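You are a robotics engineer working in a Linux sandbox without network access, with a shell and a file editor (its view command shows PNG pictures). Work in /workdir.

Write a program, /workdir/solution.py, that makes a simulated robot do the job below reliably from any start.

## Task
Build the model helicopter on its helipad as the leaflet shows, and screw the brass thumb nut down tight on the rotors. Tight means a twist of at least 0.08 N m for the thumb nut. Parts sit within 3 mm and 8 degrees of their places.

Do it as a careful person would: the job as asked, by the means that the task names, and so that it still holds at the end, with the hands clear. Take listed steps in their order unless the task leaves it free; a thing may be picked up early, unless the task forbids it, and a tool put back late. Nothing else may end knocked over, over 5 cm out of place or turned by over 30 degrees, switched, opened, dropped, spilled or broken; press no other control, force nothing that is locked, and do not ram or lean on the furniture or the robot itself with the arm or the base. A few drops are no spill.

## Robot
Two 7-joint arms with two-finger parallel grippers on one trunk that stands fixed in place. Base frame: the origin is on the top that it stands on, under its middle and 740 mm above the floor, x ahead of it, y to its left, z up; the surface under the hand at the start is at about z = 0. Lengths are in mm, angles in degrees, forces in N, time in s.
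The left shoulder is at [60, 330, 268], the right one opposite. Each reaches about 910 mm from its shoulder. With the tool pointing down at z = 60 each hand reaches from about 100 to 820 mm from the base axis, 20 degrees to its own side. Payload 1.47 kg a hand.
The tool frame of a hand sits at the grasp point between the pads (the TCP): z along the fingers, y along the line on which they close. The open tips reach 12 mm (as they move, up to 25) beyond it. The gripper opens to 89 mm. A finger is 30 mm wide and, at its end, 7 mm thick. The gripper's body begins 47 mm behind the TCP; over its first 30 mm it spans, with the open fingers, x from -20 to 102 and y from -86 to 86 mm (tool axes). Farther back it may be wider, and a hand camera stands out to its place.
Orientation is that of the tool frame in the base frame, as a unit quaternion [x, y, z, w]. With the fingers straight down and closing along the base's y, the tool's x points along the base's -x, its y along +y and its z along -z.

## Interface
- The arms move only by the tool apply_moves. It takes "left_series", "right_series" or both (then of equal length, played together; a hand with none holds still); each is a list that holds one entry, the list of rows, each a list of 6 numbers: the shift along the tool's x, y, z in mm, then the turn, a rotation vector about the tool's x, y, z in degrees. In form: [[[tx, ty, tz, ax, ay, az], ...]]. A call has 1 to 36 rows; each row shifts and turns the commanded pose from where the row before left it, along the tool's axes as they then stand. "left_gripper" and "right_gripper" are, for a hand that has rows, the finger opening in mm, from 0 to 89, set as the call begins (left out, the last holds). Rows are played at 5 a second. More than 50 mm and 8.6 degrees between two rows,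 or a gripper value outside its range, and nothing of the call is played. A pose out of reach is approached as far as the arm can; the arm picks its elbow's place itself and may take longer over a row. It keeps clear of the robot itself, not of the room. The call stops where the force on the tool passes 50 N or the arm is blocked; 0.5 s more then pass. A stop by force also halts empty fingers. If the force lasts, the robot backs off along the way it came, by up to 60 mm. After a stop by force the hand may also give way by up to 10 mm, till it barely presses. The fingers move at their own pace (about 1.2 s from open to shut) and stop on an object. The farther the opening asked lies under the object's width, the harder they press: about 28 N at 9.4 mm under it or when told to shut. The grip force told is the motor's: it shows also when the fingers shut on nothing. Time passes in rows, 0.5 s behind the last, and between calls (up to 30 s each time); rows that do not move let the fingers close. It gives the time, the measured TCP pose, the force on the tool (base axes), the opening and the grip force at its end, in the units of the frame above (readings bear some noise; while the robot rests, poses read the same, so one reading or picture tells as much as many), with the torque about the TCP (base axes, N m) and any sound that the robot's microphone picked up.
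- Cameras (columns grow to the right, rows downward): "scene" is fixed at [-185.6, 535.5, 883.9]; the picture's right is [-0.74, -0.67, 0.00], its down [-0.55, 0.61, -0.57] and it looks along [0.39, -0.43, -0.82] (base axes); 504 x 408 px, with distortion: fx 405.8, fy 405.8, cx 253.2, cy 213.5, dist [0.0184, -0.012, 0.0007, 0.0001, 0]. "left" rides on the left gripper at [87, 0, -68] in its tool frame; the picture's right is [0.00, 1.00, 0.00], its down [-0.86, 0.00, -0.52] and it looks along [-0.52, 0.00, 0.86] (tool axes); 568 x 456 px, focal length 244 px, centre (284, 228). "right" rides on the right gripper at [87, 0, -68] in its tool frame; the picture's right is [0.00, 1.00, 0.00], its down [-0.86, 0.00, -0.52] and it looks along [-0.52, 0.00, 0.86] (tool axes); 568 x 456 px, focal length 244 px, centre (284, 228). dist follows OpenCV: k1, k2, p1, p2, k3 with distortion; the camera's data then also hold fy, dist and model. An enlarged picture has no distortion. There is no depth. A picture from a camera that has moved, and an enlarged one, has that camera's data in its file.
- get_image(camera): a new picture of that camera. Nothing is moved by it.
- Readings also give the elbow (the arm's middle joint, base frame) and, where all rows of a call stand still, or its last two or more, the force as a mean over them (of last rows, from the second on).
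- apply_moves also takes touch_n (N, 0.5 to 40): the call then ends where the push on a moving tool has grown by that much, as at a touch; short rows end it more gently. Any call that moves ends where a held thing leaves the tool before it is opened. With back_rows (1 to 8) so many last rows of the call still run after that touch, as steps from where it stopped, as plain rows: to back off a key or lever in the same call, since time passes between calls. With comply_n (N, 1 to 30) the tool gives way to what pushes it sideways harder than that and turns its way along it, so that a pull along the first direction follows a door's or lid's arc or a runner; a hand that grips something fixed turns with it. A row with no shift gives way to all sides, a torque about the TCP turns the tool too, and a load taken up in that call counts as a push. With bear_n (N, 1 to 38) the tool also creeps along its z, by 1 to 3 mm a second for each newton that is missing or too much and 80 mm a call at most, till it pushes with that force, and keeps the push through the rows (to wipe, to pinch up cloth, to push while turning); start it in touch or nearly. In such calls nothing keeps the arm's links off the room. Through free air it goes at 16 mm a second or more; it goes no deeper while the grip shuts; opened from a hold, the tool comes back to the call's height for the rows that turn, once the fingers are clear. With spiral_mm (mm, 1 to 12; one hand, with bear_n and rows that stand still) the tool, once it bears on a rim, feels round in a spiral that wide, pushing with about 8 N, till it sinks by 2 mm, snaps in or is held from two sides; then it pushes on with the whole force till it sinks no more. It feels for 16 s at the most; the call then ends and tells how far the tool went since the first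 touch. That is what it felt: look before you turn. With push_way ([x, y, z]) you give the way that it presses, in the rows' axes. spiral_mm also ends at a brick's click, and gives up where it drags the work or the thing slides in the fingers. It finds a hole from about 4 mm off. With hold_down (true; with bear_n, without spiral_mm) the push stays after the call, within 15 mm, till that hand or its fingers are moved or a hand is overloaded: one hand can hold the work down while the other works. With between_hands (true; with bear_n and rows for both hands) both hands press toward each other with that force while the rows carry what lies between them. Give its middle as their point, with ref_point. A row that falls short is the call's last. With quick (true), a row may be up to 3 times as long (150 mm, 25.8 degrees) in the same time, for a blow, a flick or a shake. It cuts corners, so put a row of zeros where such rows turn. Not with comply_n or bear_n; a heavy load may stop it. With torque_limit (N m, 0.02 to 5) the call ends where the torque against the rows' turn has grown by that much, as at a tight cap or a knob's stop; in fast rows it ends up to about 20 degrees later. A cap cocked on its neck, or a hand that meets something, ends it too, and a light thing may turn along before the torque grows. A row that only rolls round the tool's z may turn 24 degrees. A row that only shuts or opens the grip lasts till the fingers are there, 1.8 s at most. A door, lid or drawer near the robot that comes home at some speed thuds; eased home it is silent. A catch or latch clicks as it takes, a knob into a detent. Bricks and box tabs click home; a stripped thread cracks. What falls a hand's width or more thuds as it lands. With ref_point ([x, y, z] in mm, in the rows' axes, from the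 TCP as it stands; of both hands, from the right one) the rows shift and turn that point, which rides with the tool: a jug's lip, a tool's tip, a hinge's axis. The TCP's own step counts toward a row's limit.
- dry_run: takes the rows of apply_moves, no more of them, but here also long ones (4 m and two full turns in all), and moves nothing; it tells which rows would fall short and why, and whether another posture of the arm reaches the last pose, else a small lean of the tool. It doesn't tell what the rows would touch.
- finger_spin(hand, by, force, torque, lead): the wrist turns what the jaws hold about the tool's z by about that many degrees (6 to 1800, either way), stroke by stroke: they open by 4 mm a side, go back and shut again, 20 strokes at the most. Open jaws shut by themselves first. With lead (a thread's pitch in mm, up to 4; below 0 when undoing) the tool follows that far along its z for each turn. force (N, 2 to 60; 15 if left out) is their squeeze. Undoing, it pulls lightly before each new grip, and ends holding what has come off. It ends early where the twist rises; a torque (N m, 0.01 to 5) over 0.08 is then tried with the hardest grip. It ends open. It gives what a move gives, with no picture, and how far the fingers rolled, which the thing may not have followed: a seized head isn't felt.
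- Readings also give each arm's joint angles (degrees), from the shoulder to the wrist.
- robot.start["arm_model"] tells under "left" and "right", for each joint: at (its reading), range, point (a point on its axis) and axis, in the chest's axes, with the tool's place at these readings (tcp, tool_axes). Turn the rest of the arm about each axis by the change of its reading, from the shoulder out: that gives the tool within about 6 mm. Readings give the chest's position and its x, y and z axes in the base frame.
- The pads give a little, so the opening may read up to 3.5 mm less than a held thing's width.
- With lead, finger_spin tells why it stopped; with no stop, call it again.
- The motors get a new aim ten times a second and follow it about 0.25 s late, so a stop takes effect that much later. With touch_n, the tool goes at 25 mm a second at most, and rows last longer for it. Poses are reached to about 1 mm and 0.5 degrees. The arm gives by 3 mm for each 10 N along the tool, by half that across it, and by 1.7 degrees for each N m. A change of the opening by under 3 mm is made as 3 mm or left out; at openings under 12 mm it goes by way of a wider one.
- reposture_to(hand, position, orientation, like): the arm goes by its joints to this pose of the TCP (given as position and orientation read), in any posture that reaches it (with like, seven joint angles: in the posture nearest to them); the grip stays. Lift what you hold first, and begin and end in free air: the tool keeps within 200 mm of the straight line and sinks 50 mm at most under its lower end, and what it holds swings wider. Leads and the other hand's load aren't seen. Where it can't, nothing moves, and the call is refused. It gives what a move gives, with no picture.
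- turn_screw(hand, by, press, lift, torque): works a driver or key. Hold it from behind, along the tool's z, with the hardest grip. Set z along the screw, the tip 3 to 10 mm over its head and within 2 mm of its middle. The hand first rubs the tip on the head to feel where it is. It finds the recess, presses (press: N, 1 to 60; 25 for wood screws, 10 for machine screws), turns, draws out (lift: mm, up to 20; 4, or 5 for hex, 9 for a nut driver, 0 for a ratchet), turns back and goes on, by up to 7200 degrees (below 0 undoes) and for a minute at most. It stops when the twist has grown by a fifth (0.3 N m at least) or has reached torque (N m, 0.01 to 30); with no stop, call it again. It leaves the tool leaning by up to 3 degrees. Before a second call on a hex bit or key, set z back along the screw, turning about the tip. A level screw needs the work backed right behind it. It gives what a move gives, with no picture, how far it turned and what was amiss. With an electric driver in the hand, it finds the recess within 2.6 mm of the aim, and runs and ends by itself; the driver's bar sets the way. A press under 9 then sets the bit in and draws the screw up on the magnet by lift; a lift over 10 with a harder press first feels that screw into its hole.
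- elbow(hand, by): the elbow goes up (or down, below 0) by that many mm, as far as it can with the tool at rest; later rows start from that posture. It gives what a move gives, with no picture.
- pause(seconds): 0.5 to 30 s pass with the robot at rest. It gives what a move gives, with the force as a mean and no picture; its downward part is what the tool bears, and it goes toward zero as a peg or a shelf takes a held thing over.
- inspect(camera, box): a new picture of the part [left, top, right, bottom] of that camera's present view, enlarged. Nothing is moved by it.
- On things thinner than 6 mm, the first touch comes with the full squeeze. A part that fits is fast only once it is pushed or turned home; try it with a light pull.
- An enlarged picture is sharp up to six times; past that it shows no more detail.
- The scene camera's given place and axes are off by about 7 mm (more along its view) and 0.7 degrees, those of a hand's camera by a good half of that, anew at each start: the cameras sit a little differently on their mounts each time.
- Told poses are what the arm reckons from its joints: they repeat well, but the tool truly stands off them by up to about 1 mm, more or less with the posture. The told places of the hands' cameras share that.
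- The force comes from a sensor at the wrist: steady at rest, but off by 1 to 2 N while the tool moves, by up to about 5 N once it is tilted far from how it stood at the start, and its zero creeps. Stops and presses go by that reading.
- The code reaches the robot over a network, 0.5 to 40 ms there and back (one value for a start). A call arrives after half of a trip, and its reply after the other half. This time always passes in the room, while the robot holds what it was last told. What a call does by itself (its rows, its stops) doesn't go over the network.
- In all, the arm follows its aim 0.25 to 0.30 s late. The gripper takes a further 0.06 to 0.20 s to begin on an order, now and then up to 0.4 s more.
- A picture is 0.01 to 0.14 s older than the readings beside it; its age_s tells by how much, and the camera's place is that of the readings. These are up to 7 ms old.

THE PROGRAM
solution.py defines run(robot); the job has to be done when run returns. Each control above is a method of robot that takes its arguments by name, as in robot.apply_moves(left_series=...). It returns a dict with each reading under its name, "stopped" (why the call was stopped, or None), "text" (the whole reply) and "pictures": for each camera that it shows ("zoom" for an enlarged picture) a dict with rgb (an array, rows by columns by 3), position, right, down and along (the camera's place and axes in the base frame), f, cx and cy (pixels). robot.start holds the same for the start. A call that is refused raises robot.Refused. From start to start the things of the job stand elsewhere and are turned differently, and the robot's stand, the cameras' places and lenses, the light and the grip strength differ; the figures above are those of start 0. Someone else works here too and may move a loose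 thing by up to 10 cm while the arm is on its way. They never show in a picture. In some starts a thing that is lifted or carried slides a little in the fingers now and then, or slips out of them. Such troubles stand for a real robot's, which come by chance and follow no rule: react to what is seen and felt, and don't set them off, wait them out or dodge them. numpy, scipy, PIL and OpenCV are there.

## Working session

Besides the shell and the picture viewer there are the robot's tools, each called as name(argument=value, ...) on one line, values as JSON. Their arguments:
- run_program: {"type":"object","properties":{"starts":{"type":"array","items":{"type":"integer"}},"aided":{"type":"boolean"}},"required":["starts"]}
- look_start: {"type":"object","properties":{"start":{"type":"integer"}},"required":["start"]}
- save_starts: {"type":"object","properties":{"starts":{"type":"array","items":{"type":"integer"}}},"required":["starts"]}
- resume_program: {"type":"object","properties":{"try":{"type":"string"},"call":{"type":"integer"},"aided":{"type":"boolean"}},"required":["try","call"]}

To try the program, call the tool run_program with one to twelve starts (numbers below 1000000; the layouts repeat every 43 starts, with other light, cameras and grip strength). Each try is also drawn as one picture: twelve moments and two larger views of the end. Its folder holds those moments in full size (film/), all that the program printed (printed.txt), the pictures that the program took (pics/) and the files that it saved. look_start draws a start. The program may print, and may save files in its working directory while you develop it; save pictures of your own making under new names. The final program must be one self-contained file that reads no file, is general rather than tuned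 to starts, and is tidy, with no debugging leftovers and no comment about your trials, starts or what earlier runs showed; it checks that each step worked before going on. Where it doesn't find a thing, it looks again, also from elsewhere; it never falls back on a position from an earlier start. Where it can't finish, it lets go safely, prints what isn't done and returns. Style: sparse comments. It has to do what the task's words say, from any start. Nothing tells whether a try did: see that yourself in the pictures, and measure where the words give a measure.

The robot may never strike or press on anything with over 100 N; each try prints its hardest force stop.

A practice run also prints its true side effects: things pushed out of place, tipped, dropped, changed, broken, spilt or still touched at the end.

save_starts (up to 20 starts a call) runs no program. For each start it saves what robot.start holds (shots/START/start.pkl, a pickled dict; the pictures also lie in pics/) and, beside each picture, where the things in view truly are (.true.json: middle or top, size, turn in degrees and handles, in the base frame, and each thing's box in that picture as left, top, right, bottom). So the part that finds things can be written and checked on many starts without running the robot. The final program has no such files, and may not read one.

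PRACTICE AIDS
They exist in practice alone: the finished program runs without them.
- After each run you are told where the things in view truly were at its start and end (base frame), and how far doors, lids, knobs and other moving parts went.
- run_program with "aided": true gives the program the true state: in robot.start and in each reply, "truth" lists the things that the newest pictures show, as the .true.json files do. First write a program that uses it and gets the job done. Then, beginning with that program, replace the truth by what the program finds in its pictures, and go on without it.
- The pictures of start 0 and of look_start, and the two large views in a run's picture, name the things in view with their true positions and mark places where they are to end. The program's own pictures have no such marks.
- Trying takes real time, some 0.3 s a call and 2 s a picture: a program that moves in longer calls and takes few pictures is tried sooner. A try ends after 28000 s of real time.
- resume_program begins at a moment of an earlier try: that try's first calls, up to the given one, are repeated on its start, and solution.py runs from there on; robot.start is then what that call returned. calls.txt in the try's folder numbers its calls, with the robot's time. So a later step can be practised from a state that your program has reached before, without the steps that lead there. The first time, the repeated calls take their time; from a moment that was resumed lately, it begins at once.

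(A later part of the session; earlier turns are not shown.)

```bash
cd /workdir && cat src/g_plan.py
```

```text
from f_find import *

# In the leaflet's order: each part's support, its seat on that, and how far the pins or the mast reach into it.
STEPS = {"gear": ("helipad", (50, 0, 18), 17), "cabin": ("helipad", (53, 0, 33), 9), "boom": ("cabin", (-102, 0, 24), 9),
         "canopy": ("cabin", (47, 0, 16), 9), "cowl": ("cabin", (-7, 0, 42), 68), "fin": ("boom", (-54.5, 0, 15), 9),
         "rotor": ("cabin", (-3, 0, 58), 52), "spacer": ("cabin", (-3, 0, 72), 38),
         "second rotor": ("cabin", (-3, 0, 84), 26), "nut": ("cabin", (-3, 0, 104.4), 5.6)}

# A grip closes along an axis on a patch that is given by its middle and half sizes.
Grip = collections.namedtuple("Grip", "axis middle half width cost")
GRIPS = {"gear": [Grip(X, (0, 0, 11), (0, 9, 4), 54, 0), Grip(Y, (0, 0, 3.5), (12, 0, 1), 56, 20)]
         + [Grip(Y, (x, y, 3.5), (4, 0, 1), 6, 45) for x in (-37, 37) for y in (-25, 25)],
         "cabin": [Grip(Y, (18, 0, 31), (10, 0, 9), 44, 0), Grip(Y, (-24, 0, 31), (10, 0, 9), 44, 5),
                   Grip(X, (-3, 0, 38), (0, 12, 3), 64, 40)],
         "boom": [Grip(Y, (46, 0, 8), (10, 0, 5), 22, 0), Grip(Y, (10, 0, 8), (12, 0, 5), 21, 15),
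                  Grip(Z, (8, 0, 7.5), (12, 8, 0), 15, 20), Grip(Z, (-27, 17, 11), (8, 6, 0), 3, 40),
                  Grip(Z, (-27, -17, 11), (8, 6, 0), 3, 40)],
         "canopy": [Grip(Y, (0, 0, 7), (12, 0, 4), 41.5, 0), Grip(X, (0, 0, 7), (0, 8, 4), 34, 0)],
         "fin": [Grip(Y, (3, 0, 7), (11, 0, 4), 14, 0), Grip(Y, (-3, 0, 25), (7, 0, 6), 6, 15),
                 Grip(rot(Y, -10.3) @ X, (2, 0, 10), (0, 3, 7), 29.7, 25)],
         "cowl": [Grip(Y, (0, 0, 10), (12, 0, 5), 34, 0), Grip(X, (0, 0, 10), (0, 9, 5), 52, 8)],
         "rotor": [Grip(Y, (0, 0, 8), (0, 0, 5), 22, 0), Grip(Z, (0, 0, 7), (7, 7, 0), 14, 10),
                   Grip(Z, (31, 0, 9.5), (10, 5, 0), 3, 30), Grip(Z, (-31, 0, 9.5), (10, 5, 0), 3, 30)],
         "spacer": [Grip(rot(Z, a) @ Y, (0, 0, 7), (0, 0, 4), 16, 0) for a in range(0, 180, 15)],
         "nut": [Grip(rot(Z, a) @ Y, (0, 0, 8.5), (0, 0, 3.5), 25.5, 0) for a in range(0, 180, 15)]}

# pick is the tool's pose in the room, tool its pose on the part once the jaws are shut.
Hold = collections.namedtuple("Hold", "cost grip pick tool")
Plan = collections.namedtuple("Plan", "cost arm hold opening goal")


@functools.lru_cache(maxsize=None)
def hand_corners(width):
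    """The outermost points of the hand while it lets go of something."""
    pts = np.vstack([hand_shape(width + more).points for more in (0, 6)])
    return pts[ConvexHull(pts).vertices]


def by_pose(method):
    """Remembers a planner's answers for poses that are much the same."""
    def remembered(self, key, T, *more):
        entry = method, key, *np.round(T[:3, :3] * 40).flat, *np.round(T[:3, 3] / 15)
        if entry not in self.memory:
            self.memory[entry] = method(self, key, T, *more)
        return self.memory[entry]
    return remembered


class Planner(Bench):
    """Chooses the arm and the hold for a part, and where to set it down if it can't go straight on."""

    def __init__(self, robot):
        super().__init__(robot)
        self.memory, self.spots, self.setbacks = {}, [], []

    def seat(self, name):
        support, place, _ = STEPS[name]
        return self.things[support][1] @ pose(place)

    def hindrances(self, name):
        return self.standing(name, "board") + self.plinths + [TRUNK]

    def holds(self, name, for_seat):
        """The ways in which the jaws can close on the part as it lies with their tips clear of the ground."""
        T, found = self.things[name][1], []
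        tips = np.array([(side, 0, depth) for side in (0, -4, 4, -8, 8, -11, 11) for depth in np.arange(-3, 12, 0.75)])
        for grip in (grip for grip in GRIPS[kind_of(name)] if grip.cost <= 40 or not for_seat):
            patch = np.unique(list(itertools.product(*np.linspace(-1, 1, 5) * np.array(grip.half)[:, None])), axis=0)
            corners = tips[:, None] + [(x, y * (grip.width / 2 + t), 0) for x in range(-15, 16, 5) for y in (-1, 1)
                                       for t in (0, 7)]
            down = X if grip.axis[2] > 0.9 else unit(grip.axis * grip.axis[2] - Z)
            for y, turn, roll in itertools.product((grip.axis, -grip.axis), range(0, 360, 10), (0, -12, 12)):
                z = rot(y, turn) @ down
                if (T[:3, :3] @ z)[2] > -0.5 or for_seat and z[2] > -0.8:
                    continue
                R = np.c_[np.cross(y, z), y, z]
                taken = T[:3, :3] @ R @ rot(X, roll)
                world = apply(T, grip.middle) + corners @ taken.T
                fits = np.min(world[..., 2] - self.ground(world, -2), 1) > 1.3
                if for_seat:
                    fits &= np.min(grip.middle[2] + corners @ R[2], 1) > 1.5
                across = (patch @ R)[None] - tips[:, None]
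                cover = np.mean((np.abs(across[..., 0]) < 13) & (across[..., 2] < -0.4), 1)
                cost = grip.cost + 60 * (1 - cover) + np.abs(tips[:, 0]) + 0.3 * tips[:, 2] + 3 * abs(roll)
                cost += 0.012 * angle(taken[:, 2], -Z) ** 2 + 0.35 * angle(taken[:, 1] * (1, 1, 0), taken[:, 1])
                cost += 0.5 * angle(z, -Z) * for_seat
                cost[~fits | (cover < 0.35)] = np.inf
                cheapest = cost.reshape(7, -1).argmin(1) + np.arange(7) * len(tips) // 7
                for k in {*cheapest, *(cheapest - 4)[cheapest % 20 >= 4], *(cheapest - 10)[cheapest % 20 >= 10]}:
                    if np.isfinite(cost[k]):
                        tcp = tips[k] - Z * fingertip(grip.width)
                        found.append(Hold(cost[k], grip, pose(apply(T, grip.middle) + taken @ tcp, taken),
                                          pose(grip.middle + R @ tcp, R)))
        return sorted(found, key=lambda hold: hold.cost)

    def hover(self, T, way, least, load=None):
        """The pose back along a way from T at which the hand is high enough to travel."""
        lowest = apply(T, hand_shape(20).points)[:, 2].min()
        if load:
            lowest = min(lowest, apply(T @ load[1], load[0].points)[:, 2].min())
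        return shifted(T, way * least + Z * max(0, self.floor + 4 - lowest - way[2] * least))

    @by_pose
    def effort(self, arm, T, top):
        """How awkward it is for an arm to come down from the top pose to T; infinite if it can't."""
        q = self.posture(arm, T)
        if q is None or self.posture(arm, top, q) is None:
            return np.inf
        leeway = np.minimum(q - arm.range[:, 0], arm.range[:, 1] - q)
        spare = self.arm_gaps(arm, q, self.other(arm).rest).min()
        far = np.linalg.norm((T[:3, 3] - arm.base)[:2])
        failed = [inv(T) @ other for by, other in self.setbacks if by is arm]
        cost = 70 * sum(np.linalg.norm(rotvec(D)) < 20 and np.linalg.norm(D[:3, 3]) < 30 for D in failed)
        return cost + 30 * (q[5] < 0) + np.sum(np.maximum(0, 22 - leeway)) + 0.6 * max(0, 40 - spare) + abs(far - 380) / 30

    def opening_for(self, name, hold, top):
        """The cost of the tightness round a part, and how wide to open for it."""
        part, others, width = [self.things[name]], self.hindrances(name), round(hold.grip.width)
        solid, best = part + [TABLE, self.things["board"]], (np.inf, None)
        way = [hold.pick @ pose(-Z * back) for back in (0, 12, 30, 50)] + [top]
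        if any(gap(hand_shape(width), shifted(hold.pick, Z * up), others, 2) < 1.5 for up in (0, 35, 70, 105)):
            return best
        for more in (16, 10, 6):
            hand, spare = hand_shape(width + more), 12
            if 1.5 * (16 - more) >= best[0] or gap(hand_shape(width + more, "finger"), hold.pick, solid, 4) < 3.5:
                continue
            for T in way:
                spare = gap(hand, T, others, spare)
                if spare < 1.5 or gap(hand, T, solid, 2) < 1:
                    break
            else:
                best = min(best, (0.3 * (12 - spare) ** 2 + 1.5 * (16 - more), width + more))
        return best

    def seating_gap(self, name, T, width):
        """The cost of the tightness round the hand when it sets a part on its seat; infinite if it doesn't fit."""
        others = self.obstacles(name)
        spare = gap(hand_shape(round(width) + 9, "finger"), T, others, 12)
        if spare < 3.5 or min(gap(hand_shape(round(width) + more), T, others, 2) for more in (0, 9)) < 0.8:
            return np.inf
        return 1.5 * (12 - spare)

    def seating(self, name, arm, hold):
        """The cheapest of the seat's equal poses for this arm and hold, with its cost."""
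        seat, options = self.seat(name), [(np.inf, 0, None)]
        for S in likenesses(kind_of(name)):
            T = seat @ S @ hold.tool
            cost = self.effort(arm, T, shifted(T, seat[:3, 2] * (STEPS[name][2] + 60)))
            if name == "nut" and np.isfinite(cost):
                cost += sum(min(40, self.effort(arm, R, R)) for R in (T @ pose(R=rot(Z, by)) for by in (-60, 60))) / 2
            options.append((cost, len(options), S))
        best = np.inf, None
        for cost, _, S in sorted(options):
            if cost < best[0]:
                cost += self.seating_gap(name, seat @ S @ hold.tool, hold.grip.width)
                best = min(best, (cost, S), key=lambda option: option[0])
        return best

    def reach(self, poses, opening, without):
        """The handiest arm and pose, out of some poses, for an open hand that comes from above."""
        self.memory, options = {}, []
        for T in poses:
            spare = gap(hand_shape(round(opening)), T, self.obstacles(*without), 12)
            options += [(self.effort(arm, T, shifted(T, Z * 70)) - spare, len(options) + i, arm, T)
                        for i, arm in enumerate(self.arms) if spare > 2]
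        if not options or np.isinf(min(options)[0]):
            raise Trouble(f"no hand can get to the {without[0]}")
        return min(options)[2:]

    def free_spots(self, name, count=4):
        """Open places on the board, in easy reach."""
        B, shape = self.things["board"][1], SHAPES[kind_of(name)]
        spots = apply(B, [(x, y, 8) for x in range(-90, 101, 20) for y in range(-330, 331, 20)])
        room = np.min([s.distance(apply(inv(T), spots + 8 * Z)) for s, T in self.standing(name, "board")], 0)
        room = np.minimum(room, np.linalg.norm(spots - apply(B, (95, 257, 8)), axis=1) - 35)
        merit = np.minimum(room, 90 + shape.radius / 3) - 0.12 * np.abs(spots[:, 1]) - 0.2 * np.abs(spots[:, 0] - 350)
        for _ in range(count):
            spot = spots[merit.argmax()]
            merit[np.linalg.norm(spots - spot, axis=1) < 90] = -np.inf
            yield spot

    def releases(self, name, tool, width):
        """The costs of letting a held part go in each attitude, and the heights at which to do it."""
        balance = Balance(kind_of(name))
        lean = np.degrees(np.arccos(np.clip(balance.ups @ -tool[:3, 2], -1, 1)))
        drop = np.maximum(0, 1.5 - np.min(apply(tool, hand_corners(round(width))) @ balance.ups.T, 0) - balance.depth)
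        cost = 0.008 * (lean ** 2 + balance.fall ** 2) + 0.3 * balance.fall + 4 * drop + 4 * np.maximum(0, 13 - balance.margin)
        cost += 1.5 * balance.tilt + 60 * (balance.tilt > 10)
        return np.where((lean < 76) & (drop < 20), cost, np.inf), balance.depth + drop

    def setting_down(self, name, arm, tool, width):
        """The cheapest pose on the board in which this arm can let the part go, with its cost."""
        shape, others, best = SHAPES[kind_of(name)], self.hindrances(name), (np.inf, None)
        costs, heights = self.releases(name, tool, width)
        for k in np.argsort(costs)[:2]:
            cost, P = costs[k], pose(Z * heights[k], swing(Balance(kind_of(name)).ups[k], Z))
            ahead = (P @ tool)[:3, 0] + 2 * (P @ tool)[:3, 2]
            P = pose(R=rot(Z, -np.degrees(np.arctan2(ahead[1], ahead[0])))) @ P
            for (rank, spot), yaw in itertools.product(enumerate(self.spots), range(0, 360, 30)):
                goal = pose(spot, rot(Z, yaw)) @ P
                T = goal @ tool
                total = cost + 4 * rank
                if total < best[0]:
                    total += self.effort(arm, T, self.hover(T, -T[:3, 2], 30))
                if total < best[0] and self.clearance(shape, goal, -15) > -0.5 and gap(shape, goal, others, 30) > 25:
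                    spare = min(gap(hand_shape(round(width) + 10), T @ pose(-Z * back), others, 20) for back in (0, 30))
                    if spare > 10 and total + 20 - spare < best[0]:
                        best = total + 20 - spare, goal
        return best

    def plan(self, name, for_seat):
        """The best way to take a part to its seat, or else to a free place; None if there is none."""
        self.memory, self.spots = {}, list(self.free_spots(name))
        holds = self.holds(name, for_seat)
        ahead = [0 if for_seat else self.releases(name, hold.tool, hold.grip.width)[0].min() for hold in holds]
        best, complete = Plan(np.inf, *[None] * 4), 0
        for least, hold in sorted(zip(ahead, holds), key=lambda pair: pair[0] + pair[1].cost):
            if least + hold.cost + 8 >= best.cost or complete > 40:
                break
            top = self.hover(hold.pick, -hold.pick[:3, 2], 50)
            efforts = {arm: self.effort(arm, hold.pick, top) for arm in self.arms}
            if least + hold.cost + min(efforts.values()) >= best.cost:
                continue
            tightness, opening = self.opening_for(name, hold, top)
            for arm, effort in efforts.items():
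                cost = hold.cost + tightness + effort
                if least + cost < best.cost:
                    more, goal = (self.seating(name, arm, hold) if for_seat else
                                  self.setting_down(name, arm, hold.tool, hold.grip.width))
                    complete += goal is not None
                    if cost + more < best.cost:
                        best = Plan(cost + more, arm, hold, opening, goal)
        return best if best.arm else None
```

```bash
cd /workdir && cat src/h_job.py | head -c 29000
```

```text
from g_plan import *

RIGID = ("helipad", "gear", "cabin", "canopy", "cowl")
SURVEYS = ((320, 170, 0), (270, 280, 50), (330, 90, -45))
CALIBRATION = (((180,), (0,)), ((45, 90), (30,)), ((270, 315), (30,)), ((135, 225), (-15,)))
# Shifts along and across the hand that are tried when a part doesn't start on its pins.
PROBES = ((0, 0), (0, 0), (1.5, 0), (-1.5, 0), (0, 1.3), (0, -1.3), (3, 0), (-3, 0))
# Shifts and turns that are tried when it catches on its way down.
NUDGES = ((0, 0, 0), (0, 0, 0), (0.9, 0, 0), (-0.9, 0, 0), (0, 0.8, 0), (0, -0.8, 0), (0, 0, 3), (0, 0, -3))
# These parts sit close by a wall of the cabin, and come down this far from their seats till they are past its top.
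STANDOFF = {"boom": -4, "canopy": 4}
ROTORS = ("rotor", "second rotor")
TWIST, PITCH, NUT_HOME = 0.12, 1.0, 98


def on_helipad(name):
    return np.zeros(3) if name == "helipad" else on_helipad(STEPS[name][0]) + STEPS[name][1]


@functools.lru_cache(maxsize=None)
def assembly(names):
    return joined([(SHAPES[name], on_helipad(name)) for name in names])


def hand_axes(T):
    """Level axes along and across the jaws, and the upright."""
    y = unit(T[:3, 1] * (1, 1, 0))
    return np.c_[np.cross(y, Z), y, Z]


def turned(T, pivot, R):
    return pose(pivot - R @ pivot, R) @ T


class Job(Planner):
    """Builds the helicopter step by step."""

    def __init__(self, robot):
        super().__init__(robot)
        self.built, self.doubtful, self.shifted, self.surveys, self.anchor = ["helipad"], set(), set(), 0, None

    def points(self, name):
        shape, T = self.things[name]
        return apply(T, shape.points)

    def put(self, name, T):
        self.things[name] = SHAPES[kind_of(name)], T

    def survey(self):
        """Takes panoramas of the table, from other places each time."""
        x, y, yaw = SURVEYS[self.surveys % len(SURVEYS)]
        self.panoramas, self.surveys = [], self.surveys + 1
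        for arm in self.arms:
            side = np.sign(arm.base[1])
            for T in (sighting(np.array([x, side * y, 0]), 470, side * yaw * share, 15) for share in (1, 0.5, 0)):
                q = self.posture(arm, T)
                if q is not None and self.hand_gap(T, 89, None) > 15:
                    self.go(arm, T, q)
                    arm.grip(89)
                    self.panoramas.append(arm.panorama())
                    break

    def search(self):
        """Finds the loose parts in the panoramas."""
        loose = [name for name in STEPS if name not in self.built]
        self.find_parts(loose, min(2 + self.surveys, 8))
        self.doubtful = {name for name in loose if self.merits.get(name, 0) < 0.95 or kind_of(name) == "rotor"}

    def find_helipad(self):
        aboard = {name: self.things.pop(name) for name in self.built[1:]}
        fits = self.spot("helipad", self.panoramas, self.on_table, False)
        self.things.update(aboard)
        if not fits or fits[0].merit < 0.4:
            raise Trouble("the helipad isn't in sight")
        self.move_helipad(fits[0].pose)
        self.anchor = fits[0].pose

    def move_helipad(self, T):
        for name in self.built[1:]:
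            self.put(name, T @ inv(self.things["helipad"][1]) @ self.things[name][1])
        self.put("helipad", T)

    def prepare(self, name):
        """Finds everything and works out how the cameras sit."""
        self.things.setdefault("leaflet", (SHAPES["leaflet"], pose((435, 0, 0))))  # keeps the hands off the far side
        self.survey()
        self.find_room()
        self.find_helipad()
        for arm in self.arms[::-1]:
            views = []
            for yaws, leans in CALIBRATION:
                with contextlib.suppress(Trouble):
                    views.append(self.observe(self.points("helipad"), "helipad", (), [arm], leans, yaws))
            while len(views) < len(CALIBRATION):
                views.append(self.observe(self.points("helipad"), "helipad", views, [arm]))
            self.calibrate(arm, views)
        for view in self.panoramas:
            view.camera = view.told @ min(self.arms, key=lambda arm: abs(arm.base[1] - view.eye[1])).mount
        self.play, self.anchor = 0.5, self.things["helipad"][1]
        self.find_room()
        self.search()
        say({k: round(float(v), 2) for k, v in self.merits.items()}, self.anchor[:3, 3], self.anchor[2, :3] * 57.3)  #DEV
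        return True

    def close_views(self, pts, name):
        views = [self.observe(pts, name)]
        with contextlib.suppress(Trouble):
            views.append(self.observe(pts, name, views))
        return views

    def examine(self, name, guess):
        """The fits of a part near a guess, from close by."""
        self.things.pop(name, None)
        views = self.close_views(apply(guess, SHAPES[kind_of(name)].points), name)
        fits = self.measure(name, views, guess)
        note(self, "examine %.2f" % (fits[0].merit if fits else 0), name, (fits or [None])[0], views)  #DEV
        return fits

    def likely_places(self, name):
        """Where a part was last known to be, then where new surveys suggest it."""
        if name in self.things:
            yield self.things[name][1]
        for _ in SURVEYS:
            self.survey()
            self.search()
            note(self, "survey", name, (self.last[name] or [None])[0], self.panoramas)  #DEV
            leads = [self.things[name][1]] if name in self.things else []
            for T in self.leads[name]:
                if all(np.linalg.norm((T - other)[:3, 3]) > 40 for other in leads):
                    leads.append(T)
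            yield from leads[:3]

    def locate(self, name):
        """Makes sure of where a part lies."""
        if name in self.things and name not in self.doubtful and self.things[name][1][2, 2] > 0.9999:
            return
        fits = []
        for guess in self.likely_places(name):
            with contextlib.suppress(Trouble):
                fits = ranked(fits + self.examine(name, guess))
            if fits and fits[0].merit > 0.9:
                break
        if not fits or fits[0].merit < 0.7:
            raise Trouble(f"the {name} is nowhere to be seen")
        self.put(name, fits[0].pose)
        self.doubtful.discard(name)

    def follow(self, name, arm):
        """Corrects a part's place by a look from where the hand is."""
        shape, T = self.things[name]
        view, others = arm.look(self.points(name)), self.standing(name, "board")
        fit = ranked(judged(shape, Fit(shape, T, [view], reaches, (4, 4, 0.02, 0.02, 0.02, 5), others=others), [view], others)
                     for reaches in ((6, 4, 2.5, 1.5, 1), (3, 2, 1.5, 1)))[0]
        note(self, "follow", name, fit, [view], T)  #DEV
        if fit.seen > 10:
            if fit.merit < 0.6:
                raise Trouble(f"the {name} isn't where it was")
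            self.put(name, fit.pose @ pose(R=rot(Z, -rotvec(inv(T) @ fit.pose)[2] * (name in ROUND))))

    def guarded(self, arm, T, step=10):
        """Moves to a pose, ready to stop at a touch; returns what the arm falls short by."""
        stopped = arm.move(T, step, touch_n=5)
        error = T[:3, 3] - arm.tool[:3, 3]
        if stopped or np.linalg.norm(error) > 3.5:
            raise Trouble(f"the {arm.side} hand was held up: {stopped or 'out of reach'}")
        return error

    @contextlib.contextmanager
    def attempting(self, arm, T):
        """Makes the planner shy of a pose at which something goes wrong."""
        try:
            yield
        except Trouble:
            self.setbacks.append((arm, T))
            raise

    def approach(self, arm, T, top):
        """Travels to the top pose in a posture from which the arm can go on down to T."""
        low = self.posture(arm, T)
        q = self.posture(arm, top) if low is None else self.posture(arm, top, low)
        try:
            if q is None:
                raise NoWay(f"the {arm.side} arm has no posture for that")
            self.go(arm, top, q)
            if arm.falls_short([shifted(T, (top - T)[:3, 3] / 2), T]):
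                raise NoWay(f"the {arm.side} arm can't get down there")
        except NoWay:
            self.setbacks += [(arm, T)] * 3
            raise

    def pick(self, name, plan):
        arm, hold, shape = plan.arm, plan.hold, self.things[name][0]
        on_part = inv(self.things[name][1]) @ hold.pick
        self.approach(arm, hold.pick, self.hover(hold.pick, -hold.pick[:3, 2], 50))
        arm.grip(plan.opening)
        in_hand = apply(inv(on_part), shape.probes)
        between = in_hand[np.all(np.abs(in_hand[:, :2]) < (22, plan.opening / 2 + 14), 1)]
        with self.attempting(arm, hold.pick):
            self.follow(name, arm)
            for back in (50, np.clip(fingertip(plan.opening) - between[:, 2].min() + 5, 10, 30)):
                self.guarded(arm, self.things[name][1] @ on_part @ pose(-back * Z))
            self.follow(name, arm)
            T = self.things[name][1] @ on_part
            arm.move(shifted(T, self.guarded(arm, T @ pose(-6 * Z))), 3, touch_n=3)
            off = apply(inv(T), arm.tool[:3, 3])
            if abs(off[2]) > 3:
                raise Trouble(f"the fingers don't get round the {name}")
            arm.grip(max(0, hold.grip.width - 14))
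            say("grip", name, off.round(1), arm.width, hold.grip.width)  #DEV
            if not -min(5.5, 0.7 * hold.grip.width) < arm.width - hold.grip.width < 3:
                raise Trouble(f"the {name} isn't in the fingers as meant")
        arm.load, arm.span = (shape, pose(-off * (1, 0, 1)) @ inv(hold.tool)), arm.width
        del self.things[name]
        fit = self.held_fit(arm, self.held_view(arm), arm.tool @ arm.load[1], (2, 0.7, 0.25, 1, 0.7, 4), (4, 3, 2, 1.2, 0.8))
        note(self, "gripped", name, fit, [fit.edges[0].view], arm.tool @ arm.load[1], arm)  #DEV
        arm.load = shape, inv(arm.tool) @ fit.pose
        self.rise(name, arm)

    def rise(self, name, arm):
        """Lifts a part straight up till it is clear of everything."""
        heights = [self.hover(arm.aim, Z, 5, arm.load)]
        heights += [shifted(heights[0], Z * more) for more in range(10, 130, 10)]
        T = next((T for T in heights if gap(arm.load[0], T @ arm.load[1], self.standing(), 8) >= 8), heights[0])
        if arm.move(T, 15) or not arm.holding:
            raise Trouble(f"the {name} didn't come up with the hand")

    def held_view(self, arm):
        pts = apply(arm.load[1], arm.load[0].probes)
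        return arm.look(apply(arm.tool, pts[np.linalg.norm(pts - 20 * Z, axis=1) < 55]), 12)

    def held_fit(self, arm, view, guess, spread, reaches):
        shape, grasp = arm.load[0], apply(inv(arm.load[1]), 20 * Z)
        others = self.standing("board")
        fit = judged(shape, Fit(shape, guess, [view], reaches, spread, hand_axes(arm.tool), others, pivot=grasp), [view], others)
        if shape in (SHAPES[kind] for kind in ROUND):
            fit.pose = fit.pose @ pose(R=rot(Z, -rotvec(inv(guess) @ fit.pose)[2]))
        return fit

    def check_hold(self, name, arm):
        """Looks how the part sits in the fingers, in which it may have slid."""
        if not arm.holding:
            raise Trouble(f"the {name} has slipped out")
        view, T, axes = self.held_view(arm), arm.tool @ arm.load[1], hand_axes(arm.tool)
        fit = same = self.held_fit(arm, view, T, (1, 0.5, 0.1, 0.3, 0.3, 1), (1.5, 1, 0.8))
        for along, down, turn in ((0, 0, 0), (0, 4, 0), (0, 9, 0), (4, 2, 0), (-4, 2, 0), (0, 2, 12), (0, 2, -12)):
            guess = shifted(turned(T, apply(arm.tool, 20 * Z), rot(axes[:, 1], turn)), axes @ (along, 0, -down))
            other = self.held_fit(arm, view, guess, (4, 0.7, 4, 1, 8, 2), (4, 3, 2, 1.2, 0.8, 0.8))
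            if other.support > max(fit.support, same.support + 0.07):
                fit = other
        note(self, "held" if fit is same else "SLID %.2f" % same.support, name, fit, [view], T, arm)  #DEV
        if fit.support < 0.5:
            raise Trouble(f"the {name} isn't seen in the fingers as it should be")
        arm.load = arm.load[0], inv(arm.tool) @ fit.pose

    def model_view(self, name, arm):
        ring = self.seat(name)[:3, 3] + np.array([X, -X, Y, -Y]) * 100
        view = arm.look(np.vstack([ring + Z * STEPS[name][2], ring * (1, 1, 0) + 26 * Z]), 0)
        if arm.load:
            view.blockers.append((arm.load[0], arm.tool @ arm.load[1]))
        return view

    def fit_helipad(self, name, views):
        """Corrects the model's place, as the last of the views has it."""
        rigid = tuple(part for part in self.built if part in RIGID)
        shape, T, others = assembly(rigid), self.things["helipad"][1], self.standing("board", *rigid)
        pivot = on_helipad(name) * (1, 1, 0)
        level = turned(T, apply(T, pivot), swing(T[:3, 2], self.anchor[:3, 2]))
        level = shifted(level, Z * (apply(self.anchor, pivot) - apply(T, pivot))[2])
        options = dict(others=others, pivot=pivot)
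        fit = Fit(shape, level, views, (2.5, 1.5, 1, 0.8), (5, 5, 0.6, 0.25, 0.25, 3), **options)
        if min(fit.supports, default=0) < 0.6:
            other = locked(shape, T, views[-1:], 4, spread=(10, 10, 2, 1.5, 1.5, 5), **options)
            if other.support > 0.1 + max(fit.supports[-1:], default=0):
                fit, self.anchor = other, other.pose
                del views[:-1]
        note(self, "pad", shape, fit, views[-1:], T)  #DEV
        if fit.supports[-1:] < [0.35]:
            self.doubtful.add("helipad")
            raise Trouble("the helipad has moved")
        self.move_helipad(shifted(fit.pose, -fit.offsets[-1]))
        if STEPS[name][0] == "boom":
            shape, T = self.things["boom"]
            fit = Fit(shape, T, views[-1:], (4, 2.5, 1.5, 1, 0.8), (0.4, 0.4, 0.1, 0.3, 0.3, 3),
                      others=self.standing("board", "boom"), pivot=np.array([50, 0, 0]))
            note(self, "boom", "boom", fit, views[-1:], T)  #DEV
            self.put("boom", fit.pose)

    def lower(self, name, arm, goal):
        """Feels its way down to a goal from just over the pins; tells whether the part went home."""
        def height():
            return (arm.tool - goal)[:3, 3] @ seat[:3, 2]

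        seat, depth = self.seat(name), STEPS[name][2]
        for along, across, turn in NUDGES:
            T = shifted(turned(goal, seat[:3, 3], rot(seat[:3, 2], turn)), hand_axes(goal) @ (along, across, 0))
            if along or across or turn:
                arm.move(shifted(T, seat[:3, 2] * (height() + 1)), 2)
            arm.move(shifted(T, seat[:3, 2] * -5), 3, touch_n=6)
            say("  lower %.1f" % height(), arm.read("ft_force"), (arm.tool - goal)[:2, 3].round(1), (arm.readings["stopped"] or "no stop")[:16])  #DEV
            if arm.holding and 12 < height() < depth - 2.5:  # caught on the mast's shoulder
                arm.feel(-seat[:3, 2])
                say("  feel %.1f" % height(), (arm.tool - goal)[:2, 3].round(1), arm.readings["stopped"])  #DEV
            if not arm.holding:
                raise Trouble(f"the {name} has slipped out")
            if height() < 1.8:
                return True
            if height() > depth - 2.5:
                break
        arm.move(shifted(goal, seat[:3, 2] * (depth + 4)), 5)
        return False

    def mount(self, name, arm, symmetry):
        """Sets the held part on its pins or on the mast, and lets go."""
        def goal(height=0, standoff=0):
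            return self.seat(name) @ pose((standoff, 0, height)) @ symmetry @ inv(arm.load[1])

        def look():
            self.check_hold(name, arm)
            views.append(self.model_view(name, arm))
            self.fit_helipad(name, views)

        depth, standoff, views = STEPS[name][2], STANDOFF.get(name, 0), []
        self.approach(arm, goal(), self.hover(goal(0, standoff), self.seat(name)[:3, 2], depth + 50, arm.load))
        look()
        with self.attempting(arm, goal()):
            for attempt, (along, across) in enumerate(PROBES):
                if attempt < 2:
                    self.guarded(arm, goal(depth + 8, standoff))
                    look()
                probe = hand_axes(arm.tool) @ (along, across, 0)
                T = shifted(goal(depth + 3), probe)
                stopped = arm.move(T, 10, touch_n=4)
                error = (T - arm.tool)[:3, 3] * (1, 1, 0)
                say(" try", attempt, error.round(1), stopped and stopped[:60])  #DEV
                if not arm.holding:
                    raise Trouble(f"the {name} has slipped out")
                if stopped or np.linalg.norm(error) > 3.5:
                    arm.move(goal(depth + 8, standoff), 5)
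                elif self.lower(name, arm, shifted(goal(), probe + error / 2)):
                    self.put(name, self.seat(name))
                    arm.release(10)
                    return
            raise Trouble(f"the {name} doesn't go on")

    def withdraw(self, arm):
        """Draws the open hand back along its fingers, then up."""
        arm.move(arm.aim @ pose(-35 * Z), 8)
        arm.move(self.hover(arm.aim, Z, 35), 20)

    def put_down(self, name, arm):
        """Sets the held part on a free place of the board."""
        self.memory, self.spots = {}, list(self.free_spots(name))
        _, place = self.setting_down(name, arm, inv(arm.load[1]), arm.width)
        if place is None:
            raise Trouble(f"no place to set the {name} down")
        T = place @ inv(arm.load[1])
        self.approach(arm, T, self.hover(T, Z, 30, arm.load))
        self.guarded(arm, shifted(T, Z * 25))
        arm.move(shifted(T, -Z * 5), 3, touch_n=3)
        arm.move(shifted(arm.aim, Z * 0.7))
        self.let_go(name, arm)

    def let_go(self, name, arm):
        """Opens the fingers little by little, so that a leaning part eases down."""
        self.put(name, arm.tool @ arm.load[1])
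        self.doubtful.add(name)
        arm.release(5)
        arm.move(arm.aim @ pose(-10 * Z), 2.5)
        arm.release(8)
        self.withdraw(arm)

    def seat_views(self, name):
        return self.close_views(apply(self.seat(name), SHAPES[kind_of(name)].points), name)

    def sits(self, name, views):
        """Whether the views show the part down on its seat; its place is noted also where it has stuck higher up."""
        def fitted(height, yaw):
            fit = Fit(shape, seat @ pose(Z * height, rot(Z, yaw)), views, (3, 2, 1.2, 0.8), (0.3, 0.3, 0.5, 0.7, 0.7, 4),
                      others=others, pivot=np.zeros(3))
            fit.off = inv(seat) @ fit.pose
            return judged(shape, fit, views, others, 0.06 * (fit.off[2, 3] < 2.5))

        self.fit_helipad(name, views)
        shape, seat, others = SHAPES[kind_of(name)], self.seat(name), self.standing(name, "board")
        yaws = range(-88, 92, 4) if kind_of(name) == "rotor" else (0,)
        yaw = max(yaws, key=lambda yaw: fitted(0, yaw).merit)
        heights = (0,) if name in self.built else np.arange(0, STEPS[name][2] + 1, 4.5)
        fit = ranked(fitted(height, yaw) for height in heights)[0]
        note(self, "sits %.2f" % fit.merit, name, fit, views, seat)  #DEV
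        if fit.merit < 0.87:
            return False
        down = np.linalg.norm(fit.off[:3, 3]) < 2.5 and angle(fit.off[:3, 2], Z) < 5
        yaw = rotvec(fit.off)[2] * (name not in ROUND)
        self.put(name, seat @ pose(R=rot(Z, yaw)) if down else fit.pose)
        return down and abs(yaw) < (15 if kind_of(name) == "rotor" else 5)

    def choose(self, name):
        """The plan for a part, and whether it leads to the seat rather than to a better place to take it from."""
        direct = self.plan(name, True)
        if direct and direct.cost < (150 if name in self.shifted else 75):
            return direct, True
        aside = self.plan(name, False)
        if direct and not (aside and aside.cost + 40 < direct.cost):
            return direct, True
        if not aside:
            del self.things[name]
            raise Trouble(f"no way to take hold of the {name}")
        return aside, False

    def add(self, name):
        """Has one go at a part; tells whether it is on."""
        if name in self.doubtful:
            near = name not in self.things or np.linalg.norm((self.things[name][1] - self.seat(name))[:2, 3]) < 90
            if near and self.sits(name, self.seat_views(name)):
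                return True
        self.locate(name)
        plan, for_seat = self.choose(name)
        say("==", name, desc(self, name, plan, for_seat), self.arms[0].readings["clock"])  #DEV
        self.pick(name, plan)
        if not for_seat:
            self.put_down(name, plan.arm)
            self.shifted.add(name)
            return False
        self.mount(name, plan.arm, plan.goal)
        self.doubtful.add(name)
        self.withdraw(plan.arm)
        return self.sits(name, [self.model_view(name, plan.arm)])

    def come_down(self, name, poses, opening, *without):
        """Brings an open hand down round a part of the model, to one of some poses on the helipad."""
        arm, T = self.reach([self.things["helipad"][1] @ T for T in poses], opening, (name, *without))
        on_pad = inv(self.things["helipad"][1]) @ T
        self.approach(arm, T, shifted(T, Z * 70))
        arm.grip(opening)
        self.fit_helipad(name, [self.model_view(name, arm)])
        with self.attempting(arm, T):
            T = self.things["helipad"][1] @ on_pad
            self.guarded(arm, shifted(T, self.guarded(arm, shifted(T, Z * 40))), 4)
        return arm

    def pinch(self, name, spots, width, opening, *without):
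        """Lines parts up with the helipad by closing the jaws to their width, with the tips at one of some spots."""
        poses = [pose(on_helipad(name) + spot + Z * fingertip(width), rot(Z, yaw) @ DOWN) for spot in spots for yaw in (0, 180)]
        arm = self.come_down(name, poses, opening, *without)
        arm.grip(width + 1.2)
        arm.release(10)
        self.withdraw(arm)

    def align_tail(self, name):
        """Takes up the boom's play on its pins; tells whether the tail is straight."""
        if name in self.doubtful:
            self.sits(name, self.seat_views(name))
        aside = (inv(self.things["helipad"][1]) @ self.things[name][1])[1, 3]
        say("tail %.1f" % aside)  #DEV
        if abs(aside) < 1.6:
            return True
        self.doubtful.add(name)
        self.pinch(name, [(3, 0, 2)], 14, 32)
        return False

    def skew(self, views):
        """How far, in degrees, the rotors stand turned from the fuselage at the most."""
        for name in ROTORS:
            self.sits(name, views)
        say("skew", [round(rotvec(inv(self.seat(name)) @ self.things[name][1])[2], 1) for name in ROTORS])  #DEV
        return max(abs(rotvec(inv(self.seat(name)) @ self.things[name][1])[2]) for name in ROTORS)

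    def align_rotors(self, name):
        """Turns the rotors along the fuselage; tells whether they are."""
        skew = self.skew(self.seat_views(name))
        if skew < 2.5:
            return True
        self.pinch(ROTORS[0], [(-60, 0, 1), (60, 0, 1)], 12.8, min(80, 26 + 2.7 * skew), ROTORS[1])
        return False

    def over_nut(self):
        top = (inv(self.things["helipad"][1]) @ self.things["nut"][1])[:3, 3] + Z * (4.5 + fingertip(26))
        return self.come_down("nut", [pose(top, rot(Z, yaw) @ DOWN) for yaw in range(0, 360, 30)], 40)

    def spin(self, arm, by):
        """Turns the nut and keeps track of its height; returns why the turning ended early, or None."""
        reply = arm.call("finger_spin", hand=arm.side, by=by, lead=np.sign(by) * PITCH, torque=TWIST if by > 0 else 4 * TWIST)
        arm.aim = arm.tool
        say({k: v for k, v in reply.items() if k[:4] not in ("left", "righ", "text", "ches", "trut", "pict")}, (inv(self.seat("nut")) @ arm.tool)[:3, 3].round(1))  #DEV
        sunk = np.sign(by) * abs(reply["fingers rolled"]) / 360 * PITCH
        self.put("nut", self.things["nut"][1] @ pose(-Z * min(sunk, self.nut_gap())))
        return reply["stopped"]

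    def nut_gap(self):
        return (inv(self.things["cabin"][1]) @ self.things["nut"][1])[2, 3] - NUT_HOME

    def fasten(self, name):
        """Runs the nut down the mast; tells whether it is tight, on rotors that are straight."""
        if name in self.doubtful:
            self.measure_nut(self.seat_views(name))
        arm, stopped = self.over_nut(), None
        for _ in range(5):
            stopped = self.spin(arm, 720)
            if stopped:
                break
            T = self.things[name][1]
            self.guarded(arm, pose(apply(T, Z * (4.5 + fingertip(26))), swing(arm.tool[:3, 2], -T[:3, 2]) @ arm.tool[:3, :3]), 3)
        self.withdraw(arm)
        views = self.seat_views(ROTORS[1])
        skew = self.skew(views)
        self.measure_nut(views)
        if stopped and "torque asked" not in stopped:
            raise Trouble(f"the nut was held up: {stopped}")
        if stopped and (self.nut_gap() > 2 or skew > 6):
            arm = self.over_nut()
            self.spin(arm, -120)
            self.withdraw(arm)
            self.persist(self.align_rotors, ROTORS[1], 4)
            return False
        return bool(stopped)

    def measure_nut(self, views):
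        self.fit_helipad("nut", views)
        shape, seat, others = SHAPES["nut"], self.seat("nut"), self.standing("nut", "board")
        fit = ranked(judged(shape, Fit(shape, seat @ pose(-Z * sunk), views, (2.5, 1.5, 1, 0.8), (0.5, 0.5, 2, 0.5, 0.5, 0.1),
                                       others=others), views, others) for sunk in (0, 3.2, 6.4))[0]
        note(self, "nut %.2f" % fit.merit, "nut", fit, views, seat)  #DEV
        if fit.merit < 0.7:
            raise Trouble("the nut isn't seen on the mast")
        self.put("nut", seat @ pose(Z * (inv(seat) @ fit.pose)[2, 3]))
        self.doubtful.discard("nut")

    def recover(self, name):
        """Brings the hands back to free air, empty."""
        self.doubtful.add(name)
        self.arms[0].call("pause", seconds=0.5)
        for arm in self.arms:
            arm.aim = arm.tool
            if arm.holding:
                self.rise(name, arm)
                self.put_down(name, arm)
            elif arm.load:
                below = (arm.tool @ arm.load[1])[:3, 3]
                self.put(name, pose((*below[:2], self.ground(below)), (arm.tool @ arm.load[1])[:3, :3]))
                arm.load = None
            if self.hover(arm.aim, Z, 0)[2, 3] > arm.aim[2, 3] + 5 or self.hand_gap(arm.tool, arm.width, None) < 10:
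                arm.release(8)
                self.withdraw(arm)
        if "helipad" in self.doubtful and self.play < 1:
            self.survey()
            self.find_helipad()
            self.search()
            self.doubtful.add(name)

    def persist(self, step, name, goes):
        """Repeats a step till it has worked."""
        troubled, self.setbacks = False, []
        for _ in range(goes):
            try:
                if troubled:
                    self.recover(name)
                troubled = False
                if step(name):
                    self.doubtful.discard(name)
                    return
            except Trouble as trouble:
                print(f"{str(trouble)[:110]}; trying again")
                say("!!", trouble)  #DEV
                troubled = True
        raise Trouble(f"the {name} could not be got right")

    def leave(self, name):
        """Sets down what is still held and takes the arms out of the way."""
        with contextlib.suppress(Trouble):
            self.recover(name)
        for arm in self.arms:
            with contextlib.suppress(Trouble):
                if arm.holding:
                    arm.move(shifted(arm.tool, -Z * arm.tool[2, 3]), 5, touch_n=3)
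                    self.let_go(name, arm)
                self.retire(arm)

    def build(self):
        if restore(self): return self.go_on()  #DEV
        self.persist(self.prepare, "helipad", 4)
        checkpoint(self); self.go_on()  #DEV
    def go_on(self):  #DEV
        for name in STEPS:
            if name in self.built: continue  #DEV
            self.persist(self.add, name, 20)
            self.built.append(name)
            if name == "cabin":
                self.floor = 62
            if name == "fin":
                with contextlib.suppress(Trouble):
                    self.persist(self.align_tail, name, 3)
            checkpoint(self)  #DEV
        self.persist(self.align_rotors, ROTORS[1], 6)
        self.persist(self.fasten, "nut", 6)


def run(robot):
    job = Job(robot)
    try:
        job.build()
        print("The helicopter is built and its nut is tight.")
    except Trouble as trouble:
        missing = [name for name in STEPS if name not in job.built]
        print(f"Not finished: {trouble}. Still to do: {', '.join(missing + ['tightening the nut'])}.")
    job.leave(next((name for name in STEPS if name not in job.built), "nut"))
    report(job)  #DEV
```

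```bash
cd /workdir && cat mk.sh; cat dev/sum.sh; cat dev/sub.py; cat dev/res.py; cat tmp/pl1.py; cat tmp/plan1.py; ls dev src runs | tail -80; cat src/z*.py 2>/dev/null | head -120
```

```text
#!/bin/sh
cd /workdir
if [ "$1" = final ]; then python build.py src/[a-h]_*.py --final; else python build.py src/[a-g]_*.py dev/debug.py src/h_job.py; fi
python -m py_compile solution.py && rm -rf __pycache__
#!/bin/bash
for d in $(ls -d /workdir/runs/$1_start* | sort -V); do echo "--- $(basename $d)"; grep -E "^!!|TRUTH|skew|tail|ASIDE|feel|SLID|examine 0\.[0-8]|sits 0" $d/log.txt | sed 's/np.float64//g' | cut -c1-${2:-150}; done
python /workdir/dev/tries.py $1
def sub(f,a,b):
    f='/workdir/src/'+f; s=open(f).read(); assert s.count(a)==1,(f,s.count(a),a); open(f,'w').write(s.replace(a,b))
def between(f,a,b,new):
    f='/workdir/src/'+f; s=open(f).read(); assert s.count(a)==1,(f,s.count(a),a); i=s.index(a); j=s.index(b,i+1) if b else len(s); open(f,'w').write(s[:i]+new+s[j:])
import sys,pickle,glob
run=glob.glob(f'/workdir/runs/{sys.argv[1]}*')[0]; p=f'{run}/cp_{sys.argv[2]}.pkl'; c=pickle.load(open(p,'rb'))['clock']
open('/workdir/dev/resume.txt','w').write(p)
rows=[l.split() for l in open(run+'/calls.txt') if l[0].isdigit()]
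print(run,c,[r[:4] for r in rows if abs(float(r[1])-c)<.3])
import sys; sys.path.insert(0,'/workdir/dev')
from notes import *
data,base=pickle.load(open('/workdir/runs/036_start12/data.pkl','rb'))
print(len(data),collections.Counter(d[2] for d in data),base)
rows=collections.defaultdict(list)
for w,T,why,deg in data:
    if 'meet' not in why: continue
    h=hand_shape(w); r=[np.linalg.norm((apply(T,Shape([s],step=3).probes)-base)[:,:2],axis=1).min() for s in h.solids]
    i=int(np.argmin(r)); rows[w,why[-10:],i if i<3 else 3+(i-3)%3].append(min(r))
for k in sorted(rows): print(k,len(rows[k]),np.percentile(rows[k],[0,25,50,75,100]).round())
import sys; sys.path.insert(0,'/workdir/dev')
from data import *
from g_plan import *
import fake
np.set_printoptions(precision=1,suppress=True,linewidth=200)
def state(n):
    M,th,w=pickle.load(open(f'tmp/st{n}.pkl','rb')); pl=Planner(fake.Rb(n)); pl.wall=w
    pl.things={k:(SHAPES[kind_of(k)],T) for k,T in th.items()}; return pl
def desc(pl,name,p,seat):
    h=p.hold; T=(pl.seat(name)@p.goal if seat else p.goal)@h.tool; tip=h.tool[:3,:3].T@(apply(h.tool,[0,0,fingertip(h.grip.width)])-h.grip.middle)
    q=pl.posture(p.arm,h.pick); q2=pl.posture(p.arm,T)
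    return f"{p.arm.side[0]} c{p.cost:.0f}/{h.cost:.0f} w{h.grip.width:.0f}+{p.opening-round(h.grip.width)} lean {angle(h.pick[:3,2],-Z):.0f}>{angle(T[:3,2],-Z):.0f} s{tip[0]:.0f} d{tip[2]:.1f} {'F' if q is not None and q[5]<0 else ''}>{'F' if q2 is not None and q2[5]<0 else ''}"+('' if seat else f" tilt {angle(p.goal[:3,2],Z):.0f} drop {pl.clearance(pl.things[name][0],p.goal):.1f} at {p.goal[:2,3]}")
if __name__=='__main__':
  for n in map(int,sys.argv[1:]):
    pl=state(n); print('--',n); quiet=[]
    for name in STEPS:
        t=time.time(); p=pl.plan(name,True); s=f'{name[-6:]:6s} '+(desc(pl,name,p,True) if p else 'none')+' t%.1f'%(time.time()-t)
        if not p or p.cost>110:
            t=time.time(); p2=pl.plan(name,False); s+=' | '+(desc(pl,name,p2,False) if p2 else 'NONE')+' t%.1f'%(time.time()-t)
        if not p or p.cost>50 or n==1: print(s)
        pl.things[name]=pl.things[name][0],pl.seat(name)
        if name=='cabin': pl.floor=62
x0.py
x1.py

runs:
002_start0
003_start0
004_start0
005_start1
006_start1
007_start1
008_start1
009_start1
010_start3
011_start1
012_start1
013_start1
014_start1
015_start1
016_start1
017_start1
018_start1
019_start1
020_start1
021_start1
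022_start5
023_start10
023_start3
023_start5
024_start0
024_start1
024_start11
024_start2
024_start3
024_start4
024_start6
024_start7
024_start8
024_start9
025_start1
026_start1
027_start0
027_start10
027_start11
027_start2
027_start3
027_start4
027_start5
027_start6
027_start7
027_start8
027_start9
028_start8
029_start0
029_start8
030_start10
030_start6
030_start8
030_start9
031_start8
032_start8
033_start12
033_start13
033_start14
033_start15
033_start16
033_start17
034_start12
035_start12
036_start12

src:
a_geom.py
b_models.py
c_vision.py
d_arm.py
e_room.py
f_find.py
g_plan.py
h_job.py
mont.py
```

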